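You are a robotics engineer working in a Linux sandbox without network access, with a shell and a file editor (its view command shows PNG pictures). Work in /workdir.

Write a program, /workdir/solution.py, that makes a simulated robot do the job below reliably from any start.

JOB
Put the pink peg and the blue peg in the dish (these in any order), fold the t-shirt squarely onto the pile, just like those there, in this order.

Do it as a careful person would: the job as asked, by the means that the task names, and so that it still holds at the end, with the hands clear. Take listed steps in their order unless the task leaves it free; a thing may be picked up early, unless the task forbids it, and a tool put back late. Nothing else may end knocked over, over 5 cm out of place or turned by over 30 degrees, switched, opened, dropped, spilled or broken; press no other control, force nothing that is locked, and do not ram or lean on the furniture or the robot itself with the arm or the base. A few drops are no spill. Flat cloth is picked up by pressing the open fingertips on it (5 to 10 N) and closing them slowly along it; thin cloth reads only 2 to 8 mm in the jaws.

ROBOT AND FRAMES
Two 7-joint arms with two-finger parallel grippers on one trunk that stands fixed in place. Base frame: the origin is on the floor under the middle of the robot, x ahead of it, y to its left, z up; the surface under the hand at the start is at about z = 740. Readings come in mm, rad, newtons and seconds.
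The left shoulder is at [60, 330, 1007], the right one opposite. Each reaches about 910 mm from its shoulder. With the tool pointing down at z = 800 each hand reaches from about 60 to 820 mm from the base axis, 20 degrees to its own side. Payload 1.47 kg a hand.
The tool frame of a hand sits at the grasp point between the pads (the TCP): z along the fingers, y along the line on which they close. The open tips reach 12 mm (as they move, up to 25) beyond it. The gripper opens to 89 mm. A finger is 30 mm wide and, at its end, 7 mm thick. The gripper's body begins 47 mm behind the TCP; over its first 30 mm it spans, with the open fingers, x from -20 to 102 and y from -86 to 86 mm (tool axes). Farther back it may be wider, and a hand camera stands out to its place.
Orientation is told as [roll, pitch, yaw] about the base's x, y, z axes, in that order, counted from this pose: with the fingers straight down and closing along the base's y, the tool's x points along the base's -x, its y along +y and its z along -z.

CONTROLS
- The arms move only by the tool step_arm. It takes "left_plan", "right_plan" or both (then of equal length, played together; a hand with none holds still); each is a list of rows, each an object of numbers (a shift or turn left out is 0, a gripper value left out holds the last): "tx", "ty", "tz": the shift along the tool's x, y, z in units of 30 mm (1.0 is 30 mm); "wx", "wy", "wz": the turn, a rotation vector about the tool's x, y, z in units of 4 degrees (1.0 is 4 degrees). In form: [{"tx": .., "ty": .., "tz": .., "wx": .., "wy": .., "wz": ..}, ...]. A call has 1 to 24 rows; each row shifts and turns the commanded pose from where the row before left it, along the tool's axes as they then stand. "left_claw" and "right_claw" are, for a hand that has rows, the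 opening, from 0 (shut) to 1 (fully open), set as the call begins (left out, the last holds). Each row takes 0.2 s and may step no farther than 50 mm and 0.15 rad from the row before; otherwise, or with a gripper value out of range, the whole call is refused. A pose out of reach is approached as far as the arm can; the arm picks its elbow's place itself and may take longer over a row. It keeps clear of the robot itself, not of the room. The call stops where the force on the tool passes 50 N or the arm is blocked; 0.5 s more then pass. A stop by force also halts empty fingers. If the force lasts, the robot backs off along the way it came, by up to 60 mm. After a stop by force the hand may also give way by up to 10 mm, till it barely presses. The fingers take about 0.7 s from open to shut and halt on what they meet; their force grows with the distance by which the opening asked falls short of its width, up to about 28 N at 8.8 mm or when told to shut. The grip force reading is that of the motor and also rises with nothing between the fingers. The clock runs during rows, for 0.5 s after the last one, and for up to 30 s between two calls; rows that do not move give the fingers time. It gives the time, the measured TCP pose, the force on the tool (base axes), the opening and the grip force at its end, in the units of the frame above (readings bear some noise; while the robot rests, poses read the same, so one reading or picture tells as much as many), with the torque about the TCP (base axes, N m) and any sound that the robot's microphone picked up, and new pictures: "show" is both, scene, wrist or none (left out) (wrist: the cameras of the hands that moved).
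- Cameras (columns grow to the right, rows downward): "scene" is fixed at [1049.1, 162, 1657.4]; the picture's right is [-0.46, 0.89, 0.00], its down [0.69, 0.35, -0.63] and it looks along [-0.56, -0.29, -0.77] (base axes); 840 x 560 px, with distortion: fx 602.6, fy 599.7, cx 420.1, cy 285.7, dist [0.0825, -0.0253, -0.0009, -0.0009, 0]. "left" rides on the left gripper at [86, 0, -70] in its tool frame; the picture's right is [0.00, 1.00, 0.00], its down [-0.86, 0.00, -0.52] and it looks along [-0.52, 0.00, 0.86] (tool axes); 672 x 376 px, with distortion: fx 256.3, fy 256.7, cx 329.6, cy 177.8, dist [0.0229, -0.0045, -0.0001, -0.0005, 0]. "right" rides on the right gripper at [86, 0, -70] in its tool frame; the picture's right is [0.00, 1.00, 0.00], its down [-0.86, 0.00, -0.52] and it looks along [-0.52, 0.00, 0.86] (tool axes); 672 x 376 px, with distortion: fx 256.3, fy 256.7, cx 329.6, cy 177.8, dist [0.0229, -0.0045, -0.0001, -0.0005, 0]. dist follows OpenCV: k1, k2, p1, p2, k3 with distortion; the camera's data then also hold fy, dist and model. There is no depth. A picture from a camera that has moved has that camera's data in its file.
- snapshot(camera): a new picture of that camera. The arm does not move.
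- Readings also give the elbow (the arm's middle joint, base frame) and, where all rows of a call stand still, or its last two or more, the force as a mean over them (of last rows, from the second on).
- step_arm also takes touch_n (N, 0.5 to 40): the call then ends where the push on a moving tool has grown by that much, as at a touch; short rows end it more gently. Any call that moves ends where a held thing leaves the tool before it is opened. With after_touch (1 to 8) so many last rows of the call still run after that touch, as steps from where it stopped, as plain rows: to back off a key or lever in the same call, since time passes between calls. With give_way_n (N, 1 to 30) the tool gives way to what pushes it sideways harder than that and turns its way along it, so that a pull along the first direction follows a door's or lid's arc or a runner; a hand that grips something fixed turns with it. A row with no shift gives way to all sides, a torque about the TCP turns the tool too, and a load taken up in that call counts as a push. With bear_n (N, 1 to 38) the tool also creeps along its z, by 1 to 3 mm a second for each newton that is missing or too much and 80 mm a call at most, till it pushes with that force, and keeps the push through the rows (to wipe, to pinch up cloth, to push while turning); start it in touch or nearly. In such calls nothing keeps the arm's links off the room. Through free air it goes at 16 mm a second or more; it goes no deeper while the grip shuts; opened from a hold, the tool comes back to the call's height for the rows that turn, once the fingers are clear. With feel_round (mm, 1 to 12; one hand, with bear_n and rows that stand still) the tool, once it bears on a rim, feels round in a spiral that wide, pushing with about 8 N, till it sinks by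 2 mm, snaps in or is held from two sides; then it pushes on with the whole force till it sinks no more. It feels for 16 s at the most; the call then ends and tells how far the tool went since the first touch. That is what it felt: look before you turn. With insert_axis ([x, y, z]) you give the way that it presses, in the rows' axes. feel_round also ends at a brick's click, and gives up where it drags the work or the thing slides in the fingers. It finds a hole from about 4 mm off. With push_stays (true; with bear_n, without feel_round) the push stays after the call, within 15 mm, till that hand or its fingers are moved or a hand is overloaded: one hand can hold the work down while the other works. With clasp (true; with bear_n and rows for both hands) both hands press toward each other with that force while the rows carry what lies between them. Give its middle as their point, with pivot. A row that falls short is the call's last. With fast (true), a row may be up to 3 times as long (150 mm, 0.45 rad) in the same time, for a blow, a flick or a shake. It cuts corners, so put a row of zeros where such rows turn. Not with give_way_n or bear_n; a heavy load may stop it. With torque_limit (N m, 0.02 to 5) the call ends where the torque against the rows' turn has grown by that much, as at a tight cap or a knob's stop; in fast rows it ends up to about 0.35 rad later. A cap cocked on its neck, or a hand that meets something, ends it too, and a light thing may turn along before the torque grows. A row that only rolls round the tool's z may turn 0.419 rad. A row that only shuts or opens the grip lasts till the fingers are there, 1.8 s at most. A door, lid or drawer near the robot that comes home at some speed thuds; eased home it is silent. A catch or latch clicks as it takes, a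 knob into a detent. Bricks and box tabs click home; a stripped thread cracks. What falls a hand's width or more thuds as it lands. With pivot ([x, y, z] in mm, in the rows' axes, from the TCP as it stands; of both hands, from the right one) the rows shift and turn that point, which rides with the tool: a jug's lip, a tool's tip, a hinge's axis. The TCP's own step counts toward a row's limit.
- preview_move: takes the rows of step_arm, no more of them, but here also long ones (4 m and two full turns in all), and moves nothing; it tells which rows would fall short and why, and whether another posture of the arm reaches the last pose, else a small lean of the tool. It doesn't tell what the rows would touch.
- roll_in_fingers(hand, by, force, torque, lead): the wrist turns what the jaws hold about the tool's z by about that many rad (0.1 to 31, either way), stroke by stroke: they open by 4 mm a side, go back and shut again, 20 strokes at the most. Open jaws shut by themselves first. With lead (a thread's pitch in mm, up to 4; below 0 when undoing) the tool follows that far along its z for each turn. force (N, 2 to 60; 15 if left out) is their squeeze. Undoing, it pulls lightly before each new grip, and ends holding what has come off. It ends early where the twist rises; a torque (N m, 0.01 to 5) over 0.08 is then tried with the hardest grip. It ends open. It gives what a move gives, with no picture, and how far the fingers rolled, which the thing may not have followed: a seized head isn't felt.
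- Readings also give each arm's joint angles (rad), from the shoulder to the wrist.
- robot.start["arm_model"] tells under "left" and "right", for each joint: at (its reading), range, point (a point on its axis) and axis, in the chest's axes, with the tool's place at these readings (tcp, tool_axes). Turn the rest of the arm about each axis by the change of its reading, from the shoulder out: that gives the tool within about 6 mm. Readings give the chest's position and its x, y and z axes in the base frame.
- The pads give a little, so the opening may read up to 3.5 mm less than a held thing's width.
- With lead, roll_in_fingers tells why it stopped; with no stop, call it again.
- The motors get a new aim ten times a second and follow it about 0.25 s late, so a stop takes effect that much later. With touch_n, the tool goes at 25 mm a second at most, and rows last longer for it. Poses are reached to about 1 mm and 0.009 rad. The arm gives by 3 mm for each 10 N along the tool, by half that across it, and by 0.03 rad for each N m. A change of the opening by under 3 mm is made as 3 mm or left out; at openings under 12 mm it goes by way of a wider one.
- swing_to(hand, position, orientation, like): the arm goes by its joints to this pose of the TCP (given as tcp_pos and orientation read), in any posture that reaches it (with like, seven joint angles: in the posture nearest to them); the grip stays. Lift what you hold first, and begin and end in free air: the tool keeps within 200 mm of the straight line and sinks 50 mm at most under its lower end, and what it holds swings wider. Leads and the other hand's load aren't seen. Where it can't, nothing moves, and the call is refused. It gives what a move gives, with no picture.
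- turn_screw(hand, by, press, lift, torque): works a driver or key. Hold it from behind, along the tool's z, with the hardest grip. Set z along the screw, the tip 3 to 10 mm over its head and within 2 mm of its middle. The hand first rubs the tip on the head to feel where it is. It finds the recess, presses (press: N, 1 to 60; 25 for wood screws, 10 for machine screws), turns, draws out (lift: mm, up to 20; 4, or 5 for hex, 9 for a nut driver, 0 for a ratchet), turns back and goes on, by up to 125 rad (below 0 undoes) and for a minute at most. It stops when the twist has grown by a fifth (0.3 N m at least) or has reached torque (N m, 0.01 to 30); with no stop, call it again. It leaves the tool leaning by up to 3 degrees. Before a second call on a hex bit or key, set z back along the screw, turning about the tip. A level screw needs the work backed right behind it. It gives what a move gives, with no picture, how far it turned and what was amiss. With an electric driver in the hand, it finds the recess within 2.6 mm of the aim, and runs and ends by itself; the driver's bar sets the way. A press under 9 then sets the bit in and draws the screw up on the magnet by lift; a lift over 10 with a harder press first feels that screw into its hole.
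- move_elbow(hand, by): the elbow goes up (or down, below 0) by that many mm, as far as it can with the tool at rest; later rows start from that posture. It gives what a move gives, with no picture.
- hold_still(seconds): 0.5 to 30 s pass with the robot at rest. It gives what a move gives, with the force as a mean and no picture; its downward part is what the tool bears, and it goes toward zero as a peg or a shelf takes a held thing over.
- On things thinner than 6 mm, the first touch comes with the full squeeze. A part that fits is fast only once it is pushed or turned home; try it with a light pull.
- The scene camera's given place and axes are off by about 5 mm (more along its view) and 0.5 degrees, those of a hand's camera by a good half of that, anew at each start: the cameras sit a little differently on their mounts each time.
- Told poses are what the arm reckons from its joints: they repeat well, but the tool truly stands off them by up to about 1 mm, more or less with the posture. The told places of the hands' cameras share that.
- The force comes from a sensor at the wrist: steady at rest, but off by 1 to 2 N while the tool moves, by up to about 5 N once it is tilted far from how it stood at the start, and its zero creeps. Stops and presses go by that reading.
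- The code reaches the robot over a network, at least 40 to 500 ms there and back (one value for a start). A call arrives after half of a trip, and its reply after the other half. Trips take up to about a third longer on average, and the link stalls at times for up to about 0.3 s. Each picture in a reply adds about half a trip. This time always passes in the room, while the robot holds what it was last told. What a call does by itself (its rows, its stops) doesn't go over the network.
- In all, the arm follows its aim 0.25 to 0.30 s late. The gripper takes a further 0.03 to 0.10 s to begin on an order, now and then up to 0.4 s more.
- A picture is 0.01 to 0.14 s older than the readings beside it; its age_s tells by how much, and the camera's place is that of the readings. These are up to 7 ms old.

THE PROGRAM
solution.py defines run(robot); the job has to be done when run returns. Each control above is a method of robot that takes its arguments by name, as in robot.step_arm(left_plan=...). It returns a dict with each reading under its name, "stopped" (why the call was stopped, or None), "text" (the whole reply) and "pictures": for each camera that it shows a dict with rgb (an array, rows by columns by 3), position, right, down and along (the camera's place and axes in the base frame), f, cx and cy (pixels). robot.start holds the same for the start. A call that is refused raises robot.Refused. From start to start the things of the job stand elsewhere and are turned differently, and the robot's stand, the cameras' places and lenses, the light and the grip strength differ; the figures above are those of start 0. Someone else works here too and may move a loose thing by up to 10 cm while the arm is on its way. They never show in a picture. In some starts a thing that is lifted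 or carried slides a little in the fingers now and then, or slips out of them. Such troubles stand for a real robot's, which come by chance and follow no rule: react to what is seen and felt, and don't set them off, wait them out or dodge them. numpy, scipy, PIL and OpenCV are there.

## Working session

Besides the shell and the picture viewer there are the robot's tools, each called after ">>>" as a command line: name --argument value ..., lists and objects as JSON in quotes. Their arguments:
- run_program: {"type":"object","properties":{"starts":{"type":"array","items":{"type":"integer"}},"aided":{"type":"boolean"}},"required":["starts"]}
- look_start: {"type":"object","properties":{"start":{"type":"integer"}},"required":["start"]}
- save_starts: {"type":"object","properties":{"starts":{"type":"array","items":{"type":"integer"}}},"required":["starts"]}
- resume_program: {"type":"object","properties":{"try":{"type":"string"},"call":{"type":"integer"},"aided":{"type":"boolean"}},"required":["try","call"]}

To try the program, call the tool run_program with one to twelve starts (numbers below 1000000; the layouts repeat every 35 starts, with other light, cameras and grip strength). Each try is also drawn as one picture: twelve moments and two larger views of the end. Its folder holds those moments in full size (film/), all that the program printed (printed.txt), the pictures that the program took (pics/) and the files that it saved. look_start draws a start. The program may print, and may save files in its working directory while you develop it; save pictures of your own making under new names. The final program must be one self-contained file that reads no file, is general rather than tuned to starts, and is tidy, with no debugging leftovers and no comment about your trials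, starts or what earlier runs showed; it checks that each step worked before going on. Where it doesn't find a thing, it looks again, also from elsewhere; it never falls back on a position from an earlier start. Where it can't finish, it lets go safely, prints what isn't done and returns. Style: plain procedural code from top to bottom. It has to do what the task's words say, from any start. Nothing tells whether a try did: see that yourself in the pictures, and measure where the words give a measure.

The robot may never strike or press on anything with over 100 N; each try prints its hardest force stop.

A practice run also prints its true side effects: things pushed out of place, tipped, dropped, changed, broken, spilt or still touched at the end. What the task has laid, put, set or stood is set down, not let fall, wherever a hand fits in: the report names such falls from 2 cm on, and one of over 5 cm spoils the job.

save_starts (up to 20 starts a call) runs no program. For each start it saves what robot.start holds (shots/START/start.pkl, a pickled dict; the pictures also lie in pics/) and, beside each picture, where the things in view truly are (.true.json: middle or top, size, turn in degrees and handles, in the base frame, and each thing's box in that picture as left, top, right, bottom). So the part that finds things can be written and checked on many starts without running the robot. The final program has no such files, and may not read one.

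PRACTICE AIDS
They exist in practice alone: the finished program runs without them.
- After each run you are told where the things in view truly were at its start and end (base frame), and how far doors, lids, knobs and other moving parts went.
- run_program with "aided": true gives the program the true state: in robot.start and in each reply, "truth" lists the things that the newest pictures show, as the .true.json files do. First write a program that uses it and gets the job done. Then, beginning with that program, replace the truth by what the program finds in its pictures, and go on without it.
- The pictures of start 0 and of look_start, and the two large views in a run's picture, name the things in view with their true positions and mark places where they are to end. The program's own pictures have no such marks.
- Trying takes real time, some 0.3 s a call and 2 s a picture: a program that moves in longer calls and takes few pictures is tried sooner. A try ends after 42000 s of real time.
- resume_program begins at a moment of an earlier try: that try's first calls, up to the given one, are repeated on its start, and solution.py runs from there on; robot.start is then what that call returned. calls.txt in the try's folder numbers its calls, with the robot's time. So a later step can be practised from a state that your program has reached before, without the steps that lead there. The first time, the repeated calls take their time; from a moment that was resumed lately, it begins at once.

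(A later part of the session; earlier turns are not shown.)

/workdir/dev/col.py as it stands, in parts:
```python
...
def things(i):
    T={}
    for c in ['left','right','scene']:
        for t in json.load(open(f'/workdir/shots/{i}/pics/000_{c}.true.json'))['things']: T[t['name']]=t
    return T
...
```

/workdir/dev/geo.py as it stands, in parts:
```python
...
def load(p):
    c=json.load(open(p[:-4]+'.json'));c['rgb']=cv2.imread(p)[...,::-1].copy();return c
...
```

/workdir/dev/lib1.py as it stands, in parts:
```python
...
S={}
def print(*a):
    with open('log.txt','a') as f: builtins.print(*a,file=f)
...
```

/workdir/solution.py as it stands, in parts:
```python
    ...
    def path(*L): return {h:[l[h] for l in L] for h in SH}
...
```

View /workdir/viz/a.jpg

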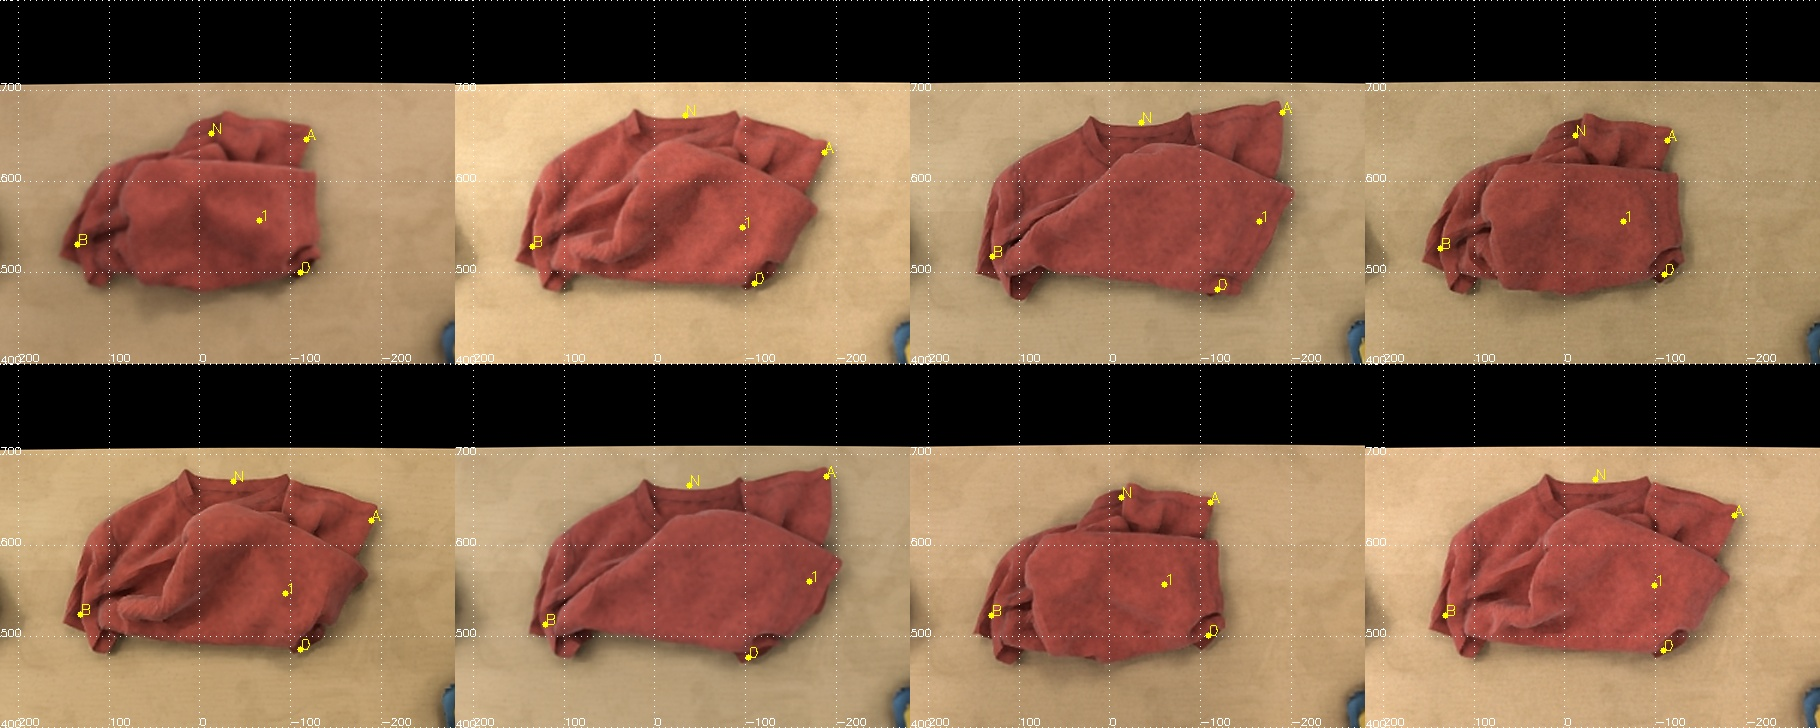

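```bash
cd /workdir; mkdir -p src; cat > src/a_motion.py <<'EOF'
"""Puts both pegs in the dish, then spreads the t-shirt, folds it and lays it on the pile.

Lengths are in mm and angles in degrees, in the base frame. A pose is the vector
[x, y, z, heading, lean_x, lean_y]: the TCP, the direction in which the hand's camera
stands out, and how far the fingers lean away from straight down.
"""
import os, time, pickle  #dev
import cv2
import numpy as np
from scipy import ndimage, optimize
from scipy.spatial.transform import Rotation

TABLE = 740.0
SHOULDER = {"left": np.array([60.0, 330.0, 1007.0]), "right": np.array([60.0, -330.0, 1007.0])}
OUTWARD = {"left": 1, "right": -1}
OTHER = {"left": "right", "right": "left"}
TOOL_DOWN = np.diag([-1.0, 1.0, -1.0])
WRIST_REACH = 626.0
FULL_OPENING = 89.0

now = {}


def note(*a):  #dev
    with open("log.txt", "a") as f: print(*[np.round(x, 1).tolist() if isinstance(x, (np.ndarray, float)) else x for x in a], file=f)  #dev
def start_no(): return int(os.getcwd().split("start")[-1].split("_")[0])  #dev
def true(name): return now["truth"].get(name, {})  #dev
# ---------------------------------------------------------------- geometry

def wrap(angle):
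    return (angle + 180) % 360 - 180


def bearing(v):
    return float(np.degrees(np.arctan2(v[1], v[0])))


def unit(angle):
    return np.array([np.cos(np.radians(angle)), np.sin(np.radians(angle))])


def length(v):
    return float(np.linalg.norm(v))


def tilt(lean):
    return Rotation.from_rotvec([lean[1], -lean[0], 0], degrees=True).as_matrix()


def tool_axes(heading, lean):
    return tilt(lean) @ Rotation.from_euler("z", heading - 180, degrees=True).as_matrix() @ TOOL_DOWN


def raised(pose, by):
    return pose + [0, 0, by, 0, 0, 0]


# ---------------------------------------------------------------- moving

def call(name, **arguments):
    t0 = time.time()  #dev
    reply = getattr(now["robot"], name)(**arguments)
    if "left_tcp_pos" in reply:
        now["reading"] = reply
    now["n"] += 1  #dev
    for t in reply.get("truth") or []: now["truth"][t["name"]] = t  #dev
    r = now["reading"]  #dev
    note("#%d %s t=%.1f real=%.0f" % (now["n"], name[:4], r["t"], time.time() - t0), *[f"{h[0]} {np.round(pose_of(h)).astype(int).tolist()} F{r[h + '_wrist_force']} w{r[h + '_gripper_width']}" for h in SHOULDER if h + "_plan" in arguments], (reply.get("stopped") or "")[:100], "PIC" if reply.get("pictures") else "")  #dev
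    return reply


def force_on(hand):
    return np.array(now["reading"][hand + "_wrist_force"], float)


def opening_of(hand):
    return now["reading"][hand + "_gripper_width"]


def pose_of(hand):
    """The measured pose, its heading unwound as the last joint stands."""
    reading = now["reading"]
    place = np.array(reading[hand + "_tcp_pos"], float)
    axes = Rotation.from_euler("xyz", reading[hand + "_orientation"]).as_matrix() @ TOOL_DOWN
    slant = np.degrees(np.arccos(np.clip(-axes[2, 2], -1, 1)))
    lean = slant * unit(bearing(axes[:, 2]))
    heading = bearing((tilt(lean).T @ axes)[:, 0])
    wound = bearing(place - SHOULDER[hand]) + OUTWARD[hand] * np.degrees(reading[hand + "_joint angles"][6])
    return np.array([*place, wound + wrap(heading - wound), *lean])


def make_pose(hand, place, heading, lean):
    """A pose whose heading is reached without winding the last joint past its stop."""
    arm = bearing(np.asarray(place) - SHOULDER[hand])
    return np.array([*place, arm + wrap(heading - arm), *lean], float)


def overreach(hand, pose):
    """How far the wrist would be beyond the arm's reach (below 0: within it)."""
    fingers = tilt(pose[4:]) @ [0, 0, -1]
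    wrist = pose[:3] - 247 * fingers - SHOULDER[hand]
    along = wrist @ fingers
    return np.hypot(along, length(wrist - along * fingers) - 76) - WRIST_REACH


def tip_reach(opening):
    return float(np.interp(opening, [0, 18, 31, 45, 67, 89], [24.2, 25.1, 24.9, 23.6, 19.5, 12]))


def tips_at(hand, xy, z, heading, opening=0.0, level=False):
    """The most upright pose with the fingertips at xy, z; level keeps both tips equally high."""
    away = bearing(np.asarray(xy) - SHOULDER[hand][:2])
    if level:
        away = heading if abs(wrap(heading - away)) < 90 else heading + 180
    poses = []
    for slant in np.arange(0, 56 if z < TABLE + 150 else 76, 2.5):
        lean = slant * unit(away)
        axes = tool_axes(heading, lean)
        place = np.array([*xy, z]) - axes[:, 2] * tip_reach(opening)
        place[2] += 10 * np.sin(np.radians(slant))
        poses.append(make_pose(hand, place, heading, lean))
        if overreach(hand, poses[-1]) <= 0:
            return poses[-1]
    return min(poses, key=lambda pose: overreach(hand, pose))


def jaw_heading(hand, xy, closing, near=None):
    """Of the two headings that close the jaws along `closing`, the one nearer to `near` or to the arm's line."""
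    if near is None:
        near = bearing(np.asarray(xy) - SHOULDER[hand][:2])
    return min(closing + 90, closing - 90, key=lambda heading: abs(wrap(heading - near)))


def move(paths, step=45.0, opening=None, **options):
    """Takes the hands through their poses together, in rows of at most `step`."""
    paths = {hand: np.atleast_2d(path) for hand, path in paths.items()}
    stations = {hand: [pose_of(hand)] for hand in paths}
    for hand in paths:
        if force_on(hand)[2] > 2.5:
            stations[hand][0][2] -= 0.3 * force_on(hand)[2]
    turn_step = 22 if options.get("fast") else 7.8
    for goals in zip(*paths.values()):
        legs = [goal - stations[hand][-1] for hand, goal in zip(paths, goals)]
        count = max(max(length(leg[:3]) / step, (abs(leg[3]) + length(leg[4:])) / turn_step) for leg in legs)
        count = max(1, int(np.ceil(count)))
        for hand, leg in zip(paths, legs):
            begin = stations[hand][-1]
            stations[hand] += [begin + leg * k / count for k in range(1, count + 1)]
    rows = {hand: [] for hand in paths}
    for hand, poses in stations.items():
        for a, b in zip(poses, poses[1:]):
            axes = tool_axes(a[3], a[4:])
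            turn = Rotation.from_matrix(axes.T @ tool_axes(b[3], b[4:])).as_rotvec(degrees=True)
            values = [*(axes.T @ (b[:3] - a[:3]) / 30), *(turn / 4)]
            rows[hand].append(dict(zip(("tx", "ty", "tz", "wx", "wy", "wz"), map(float, values))))
    if opening is not None:
        options.update({hand + "_claw": min(1.0, opening / FULL_OPENING) for hand in paths})
    for first in range(0, len(rows[hand]), 24):
        reply = call("step_arm", **{hand + "_plan": rows[hand][first:first + 24] for hand in paths}, **options)
        if reply["stopped"]:
            return False
    for h in paths:  #dev
        if length(pose_of(h)[:3] - paths[h][-1][:3]) > 8: note("   SHORT", h, paths[h][-1], pose_of(h), now["reading"][h + "_joint angles"])  #dev
    return all(length(pose_of(hand)[:3] - paths[hand][-1][:3]) < 15 for hand in paths)


def set_jaws(hands, opening):
    call("step_arm", **{hand + "_plan": [{"tx": 0.0}] for hand in hands},
         **{hand + "_claw": opening / FULL_OPENING for hand in hands})


def lift(hands, by, **options):
    return move({hand: raised(pose_of(hand), by) for hand in hands}, **options)


def feel_down(hand, lowest, push=3.0):
    """Lowers the hand till it touches, at most to the pose `lowest`. True if it touched."""
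    move({hand: lowest}, step=5, touch_n=push)
    return bool(now["reading"]["stopped"])


def rest_pose(hand):
    side = OUTWARD[hand]
    return make_pose(hand, [370, 400 * side, 1180], 15 * side, 20 * unit(15 * side))


def clear_path(hand, goal):
    """A way to the pose that first rises clear of the things on the table."""
    begin = pose_of(hand)
    return [raised(begin, max(0.0, TABLE + 130 - begin[2])), raised(goal, max(0.0, TABLE + 130 - goal[2])), goal]


def travel(goals, **options):
    """Moves empty hands to their poses, clear of the table, briskly."""
    return move({hand: clear_path(hand, goal) for hand, goal in goals.items()}, step=90, fast=True, **options)


EOF
cat > src/b_see.py <<'EOF'
# ---------------------------------------------------------------- seeing

CELL = 2.0
CORNER = np.array([150.0, -1000.0])
MAP_SIZE = (450, 1100)


def to_cells(points):
    return (np.asarray(points, float) - CORNER) / CELL


def to_table(cells):
    return np.asarray(cells, float) * CELL + CORNER


def view_pose(hand, xy, height):
    """A pose from which the hand's camera sees the table about xy, above its own fingers."""
    heading = float(np.clip(bearing(np.asarray(xy) - SHOULDER[hand][:2]), -25, 25)) * 0.4
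    place = np.asarray(xy) - unit(heading) * (50 + 0.14 * height)
    place[0] = max(place[0], 300)
    for slant in np.arange(28, 60, 2.0):
        pose = make_pose(hand, [*place, TABLE + height], heading, slant * unit(heading))
        if overreach(hand, pose) <= 0:
            break
        place = place - 12 * unit(bearing(place - SHOULDER[hand][:2]))
    return pose


def picture(camera):
    """A new picture, with each pixel's colour relative to the table's: log red/green, log blue/green, log green."""
    shot = dict(call("snapshot", camera=camera)["pictures"][camera])
    return with_tints(shot)


def with_tints(shot):
    logs = np.log(cv2.GaussianBlur(shot["rgb"].astype(np.float32), (0, 0), 0.7) + 6)
    tints = np.dstack([logs[..., 0] - logs[..., 1], logs[..., 2] - logs[..., 1], logs[..., 1]])
    seen = flatten(shot, tints, TABLE)[::4, 20:380:4].reshape(-1, 3)
    seen = seen[np.isfinite(seen[:, 0])]
    wood = np.array([0.15, -0.28, 5.1])
    for spread in (0.22, 0.12, 0.08):
        close = (np.abs(seen - wood) < [spread, spread, 3 * spread]).all(axis=1)
        if close.sum() > 30:
            wood = np.median(seen[close], axis=0)
    shot["tints"] = (tints - wood).astype(np.float32)
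    return shot


def flatten(shot, image, z):
    """The image as a map of the level plane at z (columns along x, rows along y); nan where unseen."""
    x, y = np.meshgrid(*[CORNER[k] + CELL * np.arange(MAP_SIZE[k], dtype=np.float32) for k in (0, 1)])
    offset = np.dstack([x, y, np.full_like(x, z)]) - np.float32(shot["position"])
    u, v, depth = (offset @ np.float32(shot[axis]) for axis in ("right", "down", "along"))
    u, v = u / np.maximum(depth, 1), v / np.maximum(depth, 1)
    square = np.minimum(u * u + v * v, 3)
    k1, k2, p1, p2, k3 = shot.get("dist", [0] * 5)
    radial = 1 + square * (k1 + square * (k2 + square * k3))
    column = shot["cx"] + shot["f"] * (u * radial + 2 * p1 * u * v + p2 * (square + 2 * u * u))
    row = shot["cy"] + shot.get("fy", shot["f"]) * (v * radial + p1 * (square + 2 * v * v) + 2 * p2 * u * v)
    column[square >= 3] = -10
    return cv2.remap(image, column.astype(np.float32), row.astype(np.float32), cv2.INTER_LINEAR,
                     borderValue=(np.nan,) * 3)


def colour_mask(shot, colour, z):
    tints = flatten(shot, shot["tints"], z)
    red, blue, light = tints[..., 0], tints[..., 1], tints[..., 2]
    mask = {"red": (red > 0.24) & (blue > -0.12) & (blue < 0.12 + 0.45 * red),
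            "pink": (red > 0.18) & (blue > 0.17 + 0.35 * red),
            "blue": (red < -0.25) & (blue > 0.42) & (blue > 0.15 - 0.6 * red),
            "green": (red < -0.24) & (blue < 0.15 - 0.6 * red) & (light > -1.3),
            "yellow": (blue < -0.27) & (red < 0.14) & (red > -0.2) & (light > -0.8)}[colour]
    return mask.astype(np.uint8), np.isnan(red)


def patches(shot, colour, z, least):
    """The patches of that colour from `least` mm² on, the largest first."""
    mask, unseen = colour_mask(shot, colour, z)
    mask = cv2.morphologyEx(mask, cv2.MORPH_OPEN, np.ones((2, 2)), anchor=(0, 0)) if False else cv2.medianBlur(mask, 3)
    mask = cv2.morphologyEx(mask, cv2.MORPH_CLOSE, np.ones((5, 5)))
    unseen = cv2.dilate(unseen.astype(np.uint8), np.ones((5, 5)))
    found = []
    for contour in cv2.findContours(mask, cv2.RETR_EXTERNAL, cv2.CHAIN_APPROX_NONE)[0]:
        area = cv2.contourArea(contour) * CELL ** 2
        if area >= least:
            outline = to_table(contour[:, 0])
            middle, sides, angle = cv2.minAreaRect(outline.astype(np.float32))
            found.append({"outline": outline, "area": area, "middle": np.array(middle),
                          "long": max(sides) + CELL, "short": min(sides) + CELL,
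                          "axis": (angle if sides[0] > sides[1] else angle + 90) % 180,
                          "cut": bool(unseen[contour[:, 0, 1], contour[:, 0, 0]].any())})
    return sorted(found, key=lambda patch: -patch["area"])


def distance_inside(patch, xy):
    return cv2.pointPolygonTest(patch["outline"].astype(np.float32), tuple(map(float, xy)), True)


def see_peg(shot, colour):
    piles = patches(shot, "yellow", TABLE + 20, 8000)
    for patch in patches(shot, colour, TABLE + 16, 500):
        if (70 < patch["long"] < 135 and patch["short"] < 36 and not patch["cut"]
                and all(distance_inside(pile, patch["middle"]) < -40 for pile in piles)):
            return patch
    return None


def see_dish(shot):
    for patch in patches(shot, "green", TABLE + 40, 3500):
        if 125 < patch["long"] < 200 and 70 < patch["short"] < 135 and not patch["cut"]:
            return patch
    return None


def see_pile(shot):
    for patch in patches(shot, "yellow", TABLE + 38, 25000):
        if patch["long"] < 290 and patch["area"] > 0.75 * patch["long"] * patch["short"] and not patch["cut"]:
            return patch
    return None


def look(hand, xy, height=480):
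    """A picture of the table about xy, with the other arm out of the way."""
    travel({hand: view_pose(hand, xy, height), OTHER[hand]: rest_pose(OTHER[hand])}, opening=FULL_OPENING)
    return picture(hand)


def nearer_hand(xy):
    return "left" if xy[1] > 0 else "right"


def search(see, hint):
    """Looks for a thing about `hint` and then over the whole table. Gives what `see` finds, or None."""
    places = [(480, y) for y in (400, -400, 0, 700, -650)] + [(720, y) for y in (-400, 400, 0)]
    for xy in [hint] + sorted(places, key=lambda place: length(np.subtract(place, hint))):
        found = see(look(nearer_hand(xy), xy))
        if found is not None:
            return found
    return see(picture("scene"))


EOF
cat > src/c_pegs.py <<'EOF'
# ---------------------------------------------------------------- the pegs

def hover_over(hand, thing, see, height, opening):
    """Follows a thing till the hand stands over it, headed along it, and the camera confirms its place."""
    for _ in range(4):
        heading = jaw_heading(hand, thing["middle"], thing["axis"] + 90)
        pose = tips_at(hand, thing["middle"], TABLE + height, heading, opening, level=True)
        move({hand: clear_path(hand, pose)})
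        seen = see(picture(hand))
        if seen is None:
            return None
        steady = length(seen["middle"] - thing["middle"]) < 15 and abs(wrap(2 * (seen["axis"] - thing["axis"]))) < 24
        thing = seen
        if steady:
            return thing
    return None


def holds_peg(hand):
    return 9 < opening_of(hand) < 24


def pick_peg(hand, peg, colour):
    set_jaws([hand], 42)
    peg = hover_over(hand, peg, lambda shot: see_peg(shot, colour), 120, 42)
    if peg is None:
        return False
    note("PEG", colour, peg["middle"], peg["axis"], peg["long"], peg["short"], true(colour + " peg").get("centre"), true(colour + " peg").get("yaw"))  #dev
    heading = jaw_heading(hand, peg["middle"], peg["axis"] + 90, near=pose_of(hand)[3])
    grasp = tips_at(hand, peg["middle"], TABLE, heading, 42, level=True)
    move({hand: [raised(grasp, 60), raised(grasp, 30)]})
    feel_down(hand, raised(grasp, -4))
    if pose_of(hand)[2] < grasp[2] + 12:
        lift([hand], 3.5)
        set_jaws([hand], 0)
    lift([hand], 110)
    return holds_peg(hand)


def place_peg(hand, dish, aside):
    """Sets the held peg down in the dish, `aside` from its middle line. False if the dish isn't there."""
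    dish = hover_over(hand, dish, see_dish, 170, 16)
    if dish is None:
        return False
    note("DISH", dish["middle"], dish["axis"], dish["long"], dish["short"], true("dish").get("centre"), true("dish").get("yaw"))  #dev
    if holds_peg(hand):
        across = unit(dish["axis"] + 90)
        spot = dish["middle"] + aside * across * np.sign(across @ unit(now["dish_side"]))
        heading = jaw_heading(hand, spot, dish["axis"] + 90, near=pose_of(hand)[3])
        set_down(hand, tips_at(hand, spot, TABLE, heading, 16, level=True))
    return True


def set_down(hand, floor):
    move({hand: [raised(floor, 80), raised(floor, 50)]})
    feel_down(hand, raised(floor, -4))
    set_jaws([hand], 25)
    lift([hand], 110)


def peg_in_dish(peg, dish):
    ends = [peg["middle"] + k * 40 * unit(peg["axis"]) - dish["middle"] for k in (-1, 1)]
    return all(abs(end @ unit(dish["axis"])) < 72 and abs(end @ unit(dish["axis"] + 90)) < 42 for end in ends)


def put_peg_in_dish(colour, aside):
    """True once the peg is seen lying in the dish."""
    for attempt in range(6):
        dish = search(see_dish, now["dish"])
        if dish is None:
            return False
        now["dish"] = dish["middle"]
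        now.setdefault("dish_side", dish["axis"] + 90)
        see = lambda shot: see_peg(shot, colour)
        peg = see(picture(nearer_hand(dish["middle"]))) or search(see, dish["middle"] - [150, 0])
        if peg is None:
            return False
        if peg_in_dish(peg, dish):
            return True
        hand = nearer_hand((peg["middle"] + dish["middle"]) / 2)
        if attempt < 5 and pick_peg(hand, peg, colour) and not place_peg(hand, dish, aside):
            move({hand: view_pose(hand, dish["middle"], 420)})
            dish = see_dish(picture(hand))
            if dish is None or not place_peg(hand, dish, aside):
                back = tips_at(hand, peg["middle"], TABLE, jaw_heading(hand, peg["middle"], peg["axis"] + 90), 16, level=True)
                move({hand: raised(back, 130)})
                set_down(hand, back)
    return False


EOF
cat > src/z_pegtest.py <<'EOF'
def run(robot):
    now.update(robot=robot, reading=robot.start, dish=np.array([480.0, 400.0]))
    now.update(n=0, truth={t["name"]: t for t in robot.start.get("truth") or []})  #dev
    ok = [put_peg_in_dish("pink", 13.5), put_peg_in_dish("blue", -13.5)]
    pile = search(see_pile, (480, -400))
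    note("PILE0", pile["middle"], pile["axis"], pile["long"], pile["short"])
    shot = look(nearer_hand(pile["middle"]), pile["middle"], 380)
    pile = see_pile(shot)
    y = true("folded yellow t-shirt")
    note("PILE", pile["middle"], pile["axis"], pile["long"], pile["short"], y.get("centre"), y.get("yaw"))
    h = true("red t-shirt")["centre"][:2]
    look("right", h, 400)
    note("HEAP", true("red t-shirt"))
    print(ok)
EOF
cat > build.sh <<'EOF'
#!/bin/bash
# build.sh parts... -> solution.py (dev build)
cat "$@" > /workdir/solution.py && python -m py_compile /workdir/solution.py && echo built
EOF
chmod +x build.sh; sed -i 's/cv2.morphologyEx(mask, cv2.MORPH_OPEN, np.ones((2, 2)), anchor=(0, 0)) if False else //' src/b_see.py; ./build.sh src/a_motion.py src/b_see.py src/c_pegs.py src/z_pegtest.py
cat > dev/t1.py <<'EOF'
import sys,pickle,time;sys.path.insert(0,'/workdir');sys.path.insert(0,'/workdir/dev')
import solution as S, numpy as np
from col import things
for i in range(0,40):
    d=pickle.load(open(f'/workdir/shots/{i}/start.pkl','rb'));T=things(i);out=[]
    t=time.time()
    for c,shot in d['pictures'].items():
        shot=S.with_tints(dict(shot))
        for n,f in(('pink peg',lambda s:S.see_peg(s,'pink')),('blue peg',lambda s:S.see_peg(s,'blue')),('dish',S.see_dish),('folded yellow t-shirt',S.see_pile)):
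            p=f(shot)
            if p is not None: out.append(f"{c[0]}:{n[:2]}"+(str(int(np.linalg.norm(p['middle']-T[n]['centre'][:2]))) if n in T else '?'))
    print(i,*out,round(time.time()-t,1))
EOF
python dev/t1.py
```

```text
built
0 s:pi10 s:bl8 s:di9 s:fo8 r:bl2 r:di16 l:di10 0.9
1 s:pi16 s:bl17 s:di5 s:fo10 l:pi1 l:bl3 l:di15 0.9
2 s:pi11 s:bl12 s:di15 s:fo19 l:di13 0.9
3 s:pi1 s:bl2 s:di11 s:fo19 r:di21 r:fo5 l:di11 0.8
4 s:pi12 s:bl11 s:di? s:fo12 l:pi1 l:bl1 l:di? 1.0
5 s:pi10 s:bl9 s:di8 s:fo11 r:pi4 r:bl5 r:di23 r:fo7 l:pi5 l:di13 0.9
6 s:pi9 s:bl9 s:di? s:fo6 l:pi2 l:bl2 0.9
7 s:pi13 s:bl13 s:di? s:fo7 r:fo8 l:pi2 l:bl3 l:di? 0.9
8 s:pi7 s:bl6 s:di? s:fo0 l:pi4 l:bl5 l:di? 1.1
9 s:pi10 s:bl11 s:di11 s:fo12 r:di22 l:pi5 l:di14 0.9
10 s:pi11 s:bl11 s:di13 s:fo11 l:bl1 l:di6 1.0
11 s:pi4 s:bl4 s:di11 s:fo5 r:bl2 l:di5 0.9
12 s:pi4 s:bl3 s:di2 s:fo10 r:di18 l:pi2 l:bl2 l:di8 0.8
13 s:pi4 s:bl4 s:di13 s:fo8 l:di9 0.9
14 s:pi5 s:bl3 s:di5 s:fo10 l:bl1 l:di6 0.9
15 s:pi4 s:bl3 s:di11 s:fo9 r:di30 l:di4 0.9
16 s:pi4 s:bl4 s:di9 r:pi6 r:di10 l:di7 0.9
17 s:pi10 s:bl12 s:fo13 l:di9 0.9
18 s:pi5 s:bl5 s:di9 s:fo14 r:di34 l:pi4 l:bl5 l:di12 0.8
19 s:pi20 s:bl21 s:di30 s:fo15 r:pi1 r:di16 r:fo6 l:pi0 l:bl2 l:di9 1.1
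20 s:pi8 s:bl8 s:di19 s:fo9 r:di25 r:fo10 l:pi2 l:di5 0.9
21 s:pi4 s:bl4 s:di10 s:fo15 r:fo8 l:bl2 l:di12 0.9
22 s:pi6 s:bl6 s:di16 s:fo8 l:pi5 l:di4 0.9
23 s:pi5 s:bl6 s:di17 s:fo20 r:di16 l:bl1 l:di6 0.9
24 s:bl2 s:di14 s:fo11 r:pi10 r:bl9 r:di19 r:fo4 l:bl6 l:di5 0.9
25 s:pi9 s:bl9 s:di13 s:fo24 r:bl2 r:di21 l:bl7 l:di15 0.8
26 s:pi0 s:bl1 s:di11 s:fo4 l:pi3 l:di12 1.0
27 s:pi5 s:bl5 s:di5 s:fo2 l:di10 0.9
28 s:pi8 s:bl7 s:di? s:fo18 l:pi3 l:bl4 l:di? 0.9
29 s:pi5 s:bl6 s:di? s:fo5 l:pi4 l:bl7 l:di? 0.9
30 s:pi13 s:bl12 s:di2 s:fo12 l:pi1 l:bl0 l:di10 0.9
31 s:pi16 s:bl16 s:di? s:fo17 l:pi5 l:bl7 l:di? 0.9
32 s:pi11 s:bl11 s:di8 s:fo9 r:fo3 l:pi0 l:bl0 l:di10 0.9
33 s:pi4 s:bl2 s:di4 s:fo6 r:bl6 r:di23 l:di8 0.9
34 s:pi11 s:bl12 s:di? s:fo20 l:pi2 l:bl1 l:di? 0.9
35 s:pi18 s:bl18 s:di26 s:fo24 l:bl1 l:di13 0.9
36 s:pi19 s:bl21 s:di34 l:pi4 l:di14 0.9
37 s:pi12 s:bl11 s:di7 s:fo11 l:pi4 l:bl4 l:di14 0.8
38 s:pi7 s:bl7 s:di13 s:fo13 l:bl2 l:di7 0.7
39 s:pi5 s:bl6 s:di10 s:fo10 l:di9 0.8
```

>>> run_program --starts '[0,1,3,8,14,17,19,24,26,29,31,32]' --aided true

```text
start 0: the program ran to its end; ended at 68 s after 46 calls; force stops 0; side effects: none; picture: runs/007_start0/film.png
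truly, at the start (base frame, mm): pink peg middle [292.0, 283.0, 754.0], turned -133.0 degrees; line dish top [521.0, 309.0, 744.0], turned -58.0 degrees; blue peg middle [343.0, 235.0, 754.0], turned -133.0 degrees; red t-shirt middle [714.0, -459.0, 772.0], its own corners (two of the hem, then the upper outer ends) [[643.0, -495.0, 741.0], [706.0, -459.0, 741.0], [799.0, -530.0, 741.0], [633.0, -411.0, 741.0]], the middle of its top edge [800.0, -446.0, 745.0], 21% lying open; dish middle [521.0, 309.0, 760.0], turned -58.0 degrees; wooden mat middle [318.0, 259.0, 743.0], turned -133.0 degrees; folded yellow t-shirt middle [353.0, -369.0, 771.0], turned -82.0 degrees; folded blue t-shirt middle [364.0, -359.0, 750.0], turned -85.0 degrees
truly, at the end (base frame, mm): pink peg middle [507.0, 300.0, 752.0], turned 122.0 degrees; line dish top [520.0, 308.0, 744.0], turned -58.0 degrees; blue peg middle [532.0, 315.0, 752.0], turned 120.0 degrees; red t-shirt middle [714.0, -459.0, 772.0], its own corners (two of the hem, then the upper outer ends) [[643.0, -495.0, 741.0], [706.0, -459.0, 741.0], [799.0, -530.0, 741.0], [633.0, -411.0, 741.0]], the middle of its top edge [800.0, -446.0, 745.0], 21% lying open
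[True, True]

start 1: the program ran to its end; ended at 61 s after 46 calls; force stops 0; side effects: none; picture: runs/007_start1/film.png
truly, at the start (base frame, mm): pink peg middle [412.0, 266.0, 754.0], turned 39.0 degrees; line dish top [581.0, 273.0, 744.0], turned -75.0 degrees; blue peg middle [368.0, 321.0, 754.0], turned 39.0 degrees; red t-shirt middle [793.0, -503.0, 772.0], its own corners (two of the hem, then the upper outer ends) [[718.0, -529.0, 741.0], [785.0, -501.0, 741.0], [867.0, -585.0, 741.0], [719.0, -444.0, 741.0]], the middle of its top edge [879.0, -502.0, 745.0], 21% lying open; wooden mat middle [390.0, 294.0, 743.0], turned 39.0 degrees; folded yellow t-shirt middle [385.0, -436.0, 771.0], turned -87.0 degrees; folded blue t-shirt middle [397.0, -431.0, 750.0], turned -89.0 degrees; dish middle [581.0, 273.0, 760.0], turned -75.0 degrees
truly, at the end (base frame, mm): pink peg middle [570.0, 270.0, 752.0], turned -76.0 degrees; line dish top [584.0, 274.0, 744.0], turned -76.0 degrees; blue peg middle [601.0, 278.0, 752.0], turned -75.0 degrees; red t-shirt middle [793.0, -503.0, 772.0], its own corners (two of the hem, then the upper outer ends) [[718.0, -529.0, 741.0], [785.0, -501.0, 741.0], [867.0, -585.0, 741.0], [719.0, -444.0, 741.0]], the middle of its top edge [879.0, -502.0, 745.0], 21% lying open
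[True, True]

start 3: the program ran to its end; ended at 63 s after 46 calls; force stops 0; side effects: none; picture: runs/007_start3/film.png
truly, at the start (base frame, mm): pink peg middle [293.0, 204.0, 754.0], turned -101.0 degrees; line dish top [533.0, 175.0, 744.0], turned -61.0 degrees; blue peg middle [361.0, 191.0, 754.0], turned -101.0 degrees; red t-shirt middle [682.0, -564.0, 772.0], its own corners (two of the hem, then the upper outer ends) [[611.0, -598.0, 741.0], [675.0, -563.0, 741.0], [766.0, -637.0, 741.0], [603.0, -514.0, 741.0]], the middle of its top edge [769.0, -553.0, 745.0], 20% lying open; dish middle [533.0, 175.0, 760.0], turned -61.0 degrees; wooden mat middle [327.0, 198.0, 743.0], turned -101.0 degrees; folded yellow t-shirt middle [384.0, -492.0, 771.0], turned -95.0 degrees; folded blue t-shirt middle [394.0, -494.0, 750.0], turned -98.0 degrees
truly, at the end (base frame, mm): pink peg middle [518.0, 167.0, 752.0], turned -61.0 degrees; line dish top [533.0, 175.0, 744.0], turned -61.0 degrees; blue peg middle [544.0, 179.0, 752.0], turned -59.0 degrees; red t-shirt middle [682.0, -564.0, 772.0], its own corners (two of the hem, then the upper outer ends) [[611.0, -598.0, 741.0], [675.0, -563.0, 741.0], [766.0, -637.0, 741.0], [603.0, -514.0, 741.0]], the middle of its top edge [769.0, -553.0, 745.0], 20% lying open; folded yellow t-shirt middle [384.0, -492.0, 771.0], turned -95.0 degrees; folded blue t-shirt middle [394.0, -494.0, 750.0], turned -98.0 degrees
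[True, True]

start 8: the program ran to its end; ended at 63 s after 48 calls; force stops 0; side effects: none; picture: runs/007_start8/film.png
truly, at the start (base frame, mm): pink peg middle [322.0, 750.0, 754.0], turned -61.0 degrees; line dish top [526.0, 791.0, 744.0], turned -88.0 degrees; blue peg middle [383.0, 784.0, 754.0], turned -61.0 degrees; red t-shirt middle [693.0, -12.0, 772.0], its own corners (two of the hem, then the upper outer ends) [[615.0, -27.0, 741.0], [686.0, -10.0, 741.0], [755.0, -104.0, 741.0], [628.0, 57.0, 741.0]], the middle of its top edge [779.0, -24.0, 745.0], 21% lying open; folded yellow t-shirt middle [388.0, 10.0, 771.0], turned -74.0 degrees; folded blue t-shirt middle [397.0, 22.0, 750.0], turned -77.0 degrees
truly, at the end (base frame, mm): pink peg middle [504.0, 793.0, 752.0], turned -87.0 degrees; line dish top [523.0, 790.0, 744.0], turned -88.0 degrees; blue peg middle [534.0, 795.0, 752.0], turned -87.0 degrees; red t-shirt middle [693.0, -12.0, 772.0], its own corners (two of the hem, then the upper outer ends) [[615.0, -27.0, 741.0], [686.0, -10.0, 741.0], [755.0, -104.0, 741.0], [628.0, 57.0, 741.0]], the middle of its top edge [779.0, -24.0, 745.0], 21% lying open; folded yellow t-shirt middle [388.0, 10.0, 771.0], turned -74.0 degrees; folded blue t-shirt middle [397.0, 22.0, 750.0], turned -77.0 degrees
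[True, True]

start 14: the program ran to its end; ended at 92 s after 55 calls; force stops 0; side effects: none; picture: runs/007_start14/film.png
truly, at the start (base frame, mm): pink peg middle [273.0, 164.0, 754.0], turned -114.0 degrees; line dish top [487.0, 82.0, 744.0], turned -98.0 degrees; blue peg middle [337.0, 135.0, 754.0], turned -114.0 degrees; red t-shirt middle [719.0, -598.0, 772.0], its own corners (two of the hem, then the upper outer ends) [[642.0, -616.0, 741.0], [712.0, -596.0, 741.0], [784.0, -688.0, 741.0], [653.0, -531.0, 741.0]], the middle of its top edge [806.0, -607.0, 745.0], 21% lying open; dish middle [487.0, 82.0, 760.0], turned -98.0 degrees; wooden mat middle [305.0, 149.0, 743.0], turned -114.0 degrees; folded yellow t-shirt middle [352.0, -591.0, 771.0], turned -103.0 degrees; folded blue t-shirt middle [362.0, -593.0, 750.0], turned -105.0 degrees
truly, at the end (base frame, mm): pink peg middle [470.0, 83.0, 752.0], turned -98.0 degrees; line dish top [487.0, 82.0, 744.0], turned -98.0 degrees; blue peg middle [502.0, 78.0, 752.0], turned -99.0 degrees; red t-shirt middle [719.0, -598.0, 772.0], its own corners (two of the hem, then the upper outer ends) [[642.0, -616.0, 741.0], [712.0, -596.0, 741.0], [784.0, -688.0, 741.0], [653.0, -531.0, 741.0]], the middle of its top edge [806.0, -607.0, 745.0], 21% lying open
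[True, True]

start 17: the program ran to its end; ended at 71 s after 46 calls; force stops 0; side effects: none; picture: runs/007_start17/film.png
truly, at the start (base frame, mm): pink peg middle [335.0, 261.0, 754.0], turned 120.0 degrees; line dish top [546.0, 217.0, 744.0], turned -64.0 degrees; blue peg middle [274.0, 227.0, 754.0], turned 120.0 degrees; red t-shirt middle [722.0, -566.0, 772.0], its own corners (two of the hem, then the upper outer ends) [[647.0, -541.0, 741.0], [718.0, -560.0, 741.0], [731.0, -676.0, 741.0], [700.0, -474.0, 741.0]], the middle of its top edge [792.0, -619.0, 745.0], 20% lying open; dish middle [546.0, 217.0, 760.0], turned -64.0 degrees; wooden mat middle [305.0, 244.0, 743.0], turned 120.0 degrees; folded yellow t-shirt middle [336.0, -476.0, 771.0], turned -94.0 degrees; folded blue t-shirt middle [346.0, -477.0, 750.0], turned -97.0 degrees
truly, at the end (base frame, mm): pink peg middle [531.0, 208.0, 752.0], turned 117.0 degrees; line dish top [545.0, 217.0, 744.0], turned -64.0 degrees; blue peg middle [557.0, 221.0, 752.0], turned 117.0 degrees; red t-shirt middle [722.0, -566.0, 772.0], its own corners (two of the hem, then the upper outer ends) [[647.0, -541.0, 741.0], [718.0, -560.0, 741.0], [731.0, -676.0, 741.0], [700.0, -474.0, 741.0]], the middle of its top edge [792.0, -619.0, 745.0], 20% lying open
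[True, True]

start 19: the program ran to its end; ended at 67 s after 46 calls; force stops 0; side effects: none; picture: runs/007_start19/film.png
truly, at the start (base frame, mm): pink peg middle [332.0, 116.0, 754.0], turned -17.0 degrees; line dish top [557.0, 101.0, 744.0], turned -79.0 degrees; blue peg middle [353.0, 183.0, 754.0], turned -17.0 degrees; red t-shirt middle [711.0, -599.0, 772.0], its own corners (two of the hem, then the upper outer ends) [[634.0, -584.0, 741.0], [706.0, -594.0, 741.0], [735.0, -707.0, 741.0], [677.0, -511.0, 741.0]], the middle of its top edge [787.0, -642.0, 745.0], 21% lying open; wooden mat middle [343.0, 149.0, 743.0], turned -17.0 degrees; dish middle [557.0, 101.0, 760.0], turned -79.0 degrees; folded yellow t-shirt middle [411.0, -578.0, 771.0], turned -71.0 degrees; folded blue t-shirt middle [420.0, -568.0, 750.0], turned -74.0 degrees
truly, at the end (base frame, mm): pink peg middle [542.0, 97.0, 752.0], turned -79.0 degrees; line dish top [557.0, 101.0, 744.0], turned -79.0 degrees; blue peg middle [571.0, 103.0, 752.0], turned -79.0 degrees; red t-shirt middle [711.0, -599.0, 772.0], its own corners (two of the hem, then the upper outer ends) [[634.0, -584.0, 741.0], [706.0, -594.0, 741.0], [735.0, -707.0, 741.0], [677.0, -511.0, 741.0]], the middle of its top edge [787.0, -642.0, 745.0], 21% lying open; folded yellow t-shirt middle [411.0, -578.0, 771.0], turned -71.0 degrees; folded blue t-shirt middle [420.0, -568.0, 750.0], turned -74.0 degrees
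[True, True]

start 24: the program ran to its end; ended at 59 s after 46 calls; force stops 0; side effects: none; picture: runs/007_start24/film.png
truly, at the start (base frame, mm): pink peg middle [267.0, 218.0, 754.0], turned -89.0 degrees; line dish top [457.0, 294.0, 744.0], turned 96.0 degrees; blue peg middle [337.0, 219.0, 754.0], turned -89.0 degrees; red t-shirt middle [687.0, -445.0, 772.0], its own corners (two of the hem, then the upper outer ends) [[608.0, -452.0, 741.0], [680.0, -441.0, 741.0], [740.0, -541.0, 741.0], [629.0, -370.0, 741.0]], the middle of its top edge [771.0, -464.0, 745.0], 21% lying open; wooden mat middle [302.0, 218.0, 743.0], turned -89.0 degrees; folded yellow t-shirt middle [364.0, -353.0, 771.0], turned -80.0 degrees; dish middle [457.0, 294.0, 760.0], turned 96.0 degrees; folded blue t-shirt middle [375.0, -341.0, 750.0], turned -83.0 degrees
truly, at the end (base frame, mm): pink peg middle [435.0, 290.0, 752.0], turned -86.0 degrees; line dish top [453.0, 293.0, 744.0], turned 95.0 degrees; blue peg middle [464.0, 292.0, 752.0], turned -85.0 degrees; red t-shirt middle [687.0, -445.0, 772.0], its own corners (two of the hem, then the upper outer ends) [[608.0, -452.0, 741.0], [680.0, -441.0, 741.0], [740.0, -541.0, 741.0], [629.0, -370.0, 741.0]], the middle of its top edge [771.0, -464.0, 745.0], 21% lying open; folded yellow t-shirt middle [364.0, -353.0, 771.0], turned -80.0 degrees; dish middle [453.0, 293.0, 760.0], turned 95.0 degrees
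[True, True]

start 26: the program ran to its end; ended at 62 s after 46 calls; force stops 0; side effects: none; picture: runs/007_start26/film.png
truly, at the start (base frame, mm): pink peg middle [376.0, 519.0, 754.0], turned 36.0 degrees; line dish top [547.0, 572.0, 744.0], turned -76.0 degrees; blue peg middle [335.0, 576.0, 754.0], turned 36.0 degrees; red t-shirt middle [640.0, -160.0, 772.0], its own corners (two of the hem, then the upper outer ends) [[564.0, -182.0, 741.0], [633.0, -158.0, 741.0], [710.0, -245.0, 741.0], [570.0, -97.0, 741.0]], the middle of its top edge [727.0, -164.0, 745.0], 21% lying open; folded yellow t-shirt middle [331.0, -109.0, 771.0], turned -82.0 degrees; folded blue t-shirt middle [342.0, -99.0, 750.0], turned -85.0 degrees; wooden mat middle [355.0, 547.0, 743.0], turned 36.0 degrees; dish middle [547.0, 572.0, 760.0], turned -76.0 degrees
truly, at the end (base frame, mm): pink peg middle [527.0, 570.0, 752.0], turned 103.0 degrees; line dish top [544.0, 571.0, 744.0], turned -76.0 degrees; blue peg middle [557.0, 576.0, 752.0], turned 102.0 degrees; red t-shirt middle [640.0, -160.0, 772.0], its own corners (two of the hem, then the upper outer ends) [[564.0, -182.0, 741.0], [633.0, -158.0, 741.0], [710.0, -245.0, 741.0], [570.0, -97.0, 741.0]], the middle of its top edge [727.0, -164.0, 745.0], 21% lying open; folded yellow t-shirt middle [331.0, -109.0, 771.0], turned -82.0 degrees; folded blue t-shirt middle [342.0, -99.0, 750.0], turned -85.0 degrees
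[True, True]

start 29: the program ran to its end; ended at 64 s after 46 calls; force stops 0; side effects: none; picture: runs/007_start29/film.png
truly, at the start (base frame, mm): pink peg middle [355.0, 514.0, 754.0], turned -20.0 degrees; line dish top [608.0, 588.0, 744.0], turned -93.0 degrees; blue peg middle [380.0, 580.0, 754.0], turned -20.0 degrees; red t-shirt middle [727.0, -136.0, 772.0], its own corners (two of the hem, then the upper outer ends) [[656.0, -172.0, 741.0], [719.0, -135.0, 741.0], [812.0, -207.0, 741.0], [646.0, -87.0, 741.0]], the middle of its top edge [813.0, -124.0, 745.0], 21% lying open; folded yellow t-shirt middle [431.0, 8.0, 771.0], turned -60.0 degrees; folded blue t-shirt middle [437.0, 12.0, 750.0], turned -63.0 degrees; wooden mat middle [367.0, 547.0, 743.0], turned -20.0 degrees
truly, at the end (base frame, mm): pink peg middle [592.0, 587.0, 752.0], turned 88.0 degrees; line dish top [608.0, 588.0, 744.0], turned -93.0 degrees; blue peg middle [621.0, 587.0, 752.0], turned 88.0 degrees; red t-shirt middle [727.0, -136.0, 772.0], its own corners (two of the hem, then the upper outer ends) [[656.0, -172.0, 741.0], [719.0, -135.0, 741.0], [812.0, -207.0, 741.0], [646.0, -87.0, 741.0]], the middle of its top edge [813.0, -124.0, 745.0], 21% lying open; folded yellow t-shirt middle [431.0, 8.0, 771.0], turned -60.0 degrees
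[True, True]

start 31: the program ran to its end; ended at 89 s after 55 calls; force stops 0; side effects: none; picture: runs/007_start31/film.png
truly, at the start (base frame, mm): pink peg middle [295.0, 736.0, 754.0], turned -85.0 degrees; line dish top [521.0, 771.0, 744.0], turned -91.0 degrees; blue peg middle [365.0, 743.0, 754.0], turned -85.0 degrees; red t-shirt middle [666.0, 8.0, 772.0], its own corners (two of the hem, then the upper outer ends) [[590.0, 30.0, 741.0], [661.0, 13.0, 741.0], [679.0, -102.0, 741.0], [641.0, 99.0, 741.0]], the middle of its top edge [737.0, -42.0, 745.0], 21% lying open; folded yellow t-shirt middle [378.0, 53.0, 771.0], turned -114.0 degrees; folded blue t-shirt middle [387.0, 58.0, 750.0], turned -117.0 degrees; wooden mat middle [330.0, 740.0, 743.0], turned -85.0 degrees
truly, at the end (base frame, mm): pink peg middle [496.0, 773.0, 752.0], turned -90.0 degrees; line dish top [517.0, 771.0, 744.0], turned -91.0 degrees; blue peg middle [526.0, 774.0, 752.0], turned -89.0 degrees; red t-shirt middle [666.0, 8.0, 772.0], its own corners (two of the hem, then the upper outer ends) [[590.0, 30.0, 741.0], [661.0, 13.0, 741.0], [679.0, -102.0, 741.0], [641.0, 99.0, 741.0]], the middle of its top edge [737.0, -42.0, 745.0], 21% lying open; folded yellow t-shirt middle [378.0, 53.0, 771.0], turned -114.0 degrees; folded blue t-shirt middle [387.0, 58.0, 750.0], turned -117.0 degrees
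[True, True]

start 32: the program ran to its end; ended at 70 s after 46 calls; force stops 0; side effects: none; picture: runs/007_start32/film.png
truly, at the start (base frame, mm): pink peg middle [347.0, 149.0, 754.0], turned -83.0 degrees; line dish top [561.0, 186.0, 744.0], turned -79.0 degrees; blue peg middle [416.0, 158.0, 754.0], turned -83.0 degrees; red t-shirt middle [755.0, -572.0, 772.0], its own corners (two of the hem, then the upper outer ends) [[676.0, -569.0, 741.0], [749.0, -567.0, 741.0], [795.0, -675.0, 741.0], [708.0, -490.0, 741.0]], the middle of its top edge [836.0, -602.0, 745.0], 21% lying open; wooden mat middle [381.0, 154.0, 743.0], turned -83.0 degrees; folded yellow t-shirt middle [435.0, -405.0, 771.0], turned -92.0 degrees; folded blue t-shirt middle [445.0, -404.0, 750.0], turned -95.0 degrees; dish middle [561.0, 186.0, 760.0], turned -79.0 degrees
truly, at the end (base frame, mm): pink peg middle [545.0, 182.0, 752.0], turned -79.0 degrees; line dish top [561.0, 186.0, 744.0], turned -79.0 degrees; blue peg middle [574.0, 187.0, 752.0], turned -79.0 degrees; red t-shirt middle [755.0, -572.0, 772.0], its own corners (two of the hem, then the upper outer ends) [[676.0, -569.0, 741.0], [749.0, -567.0, 741.0], [795.0, -675.0, 741.0], [708.0, -490.0, 741.0]], the middle of its top edge [836.0, -602.0, 745.0], 21% lying open
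[True, True]
```

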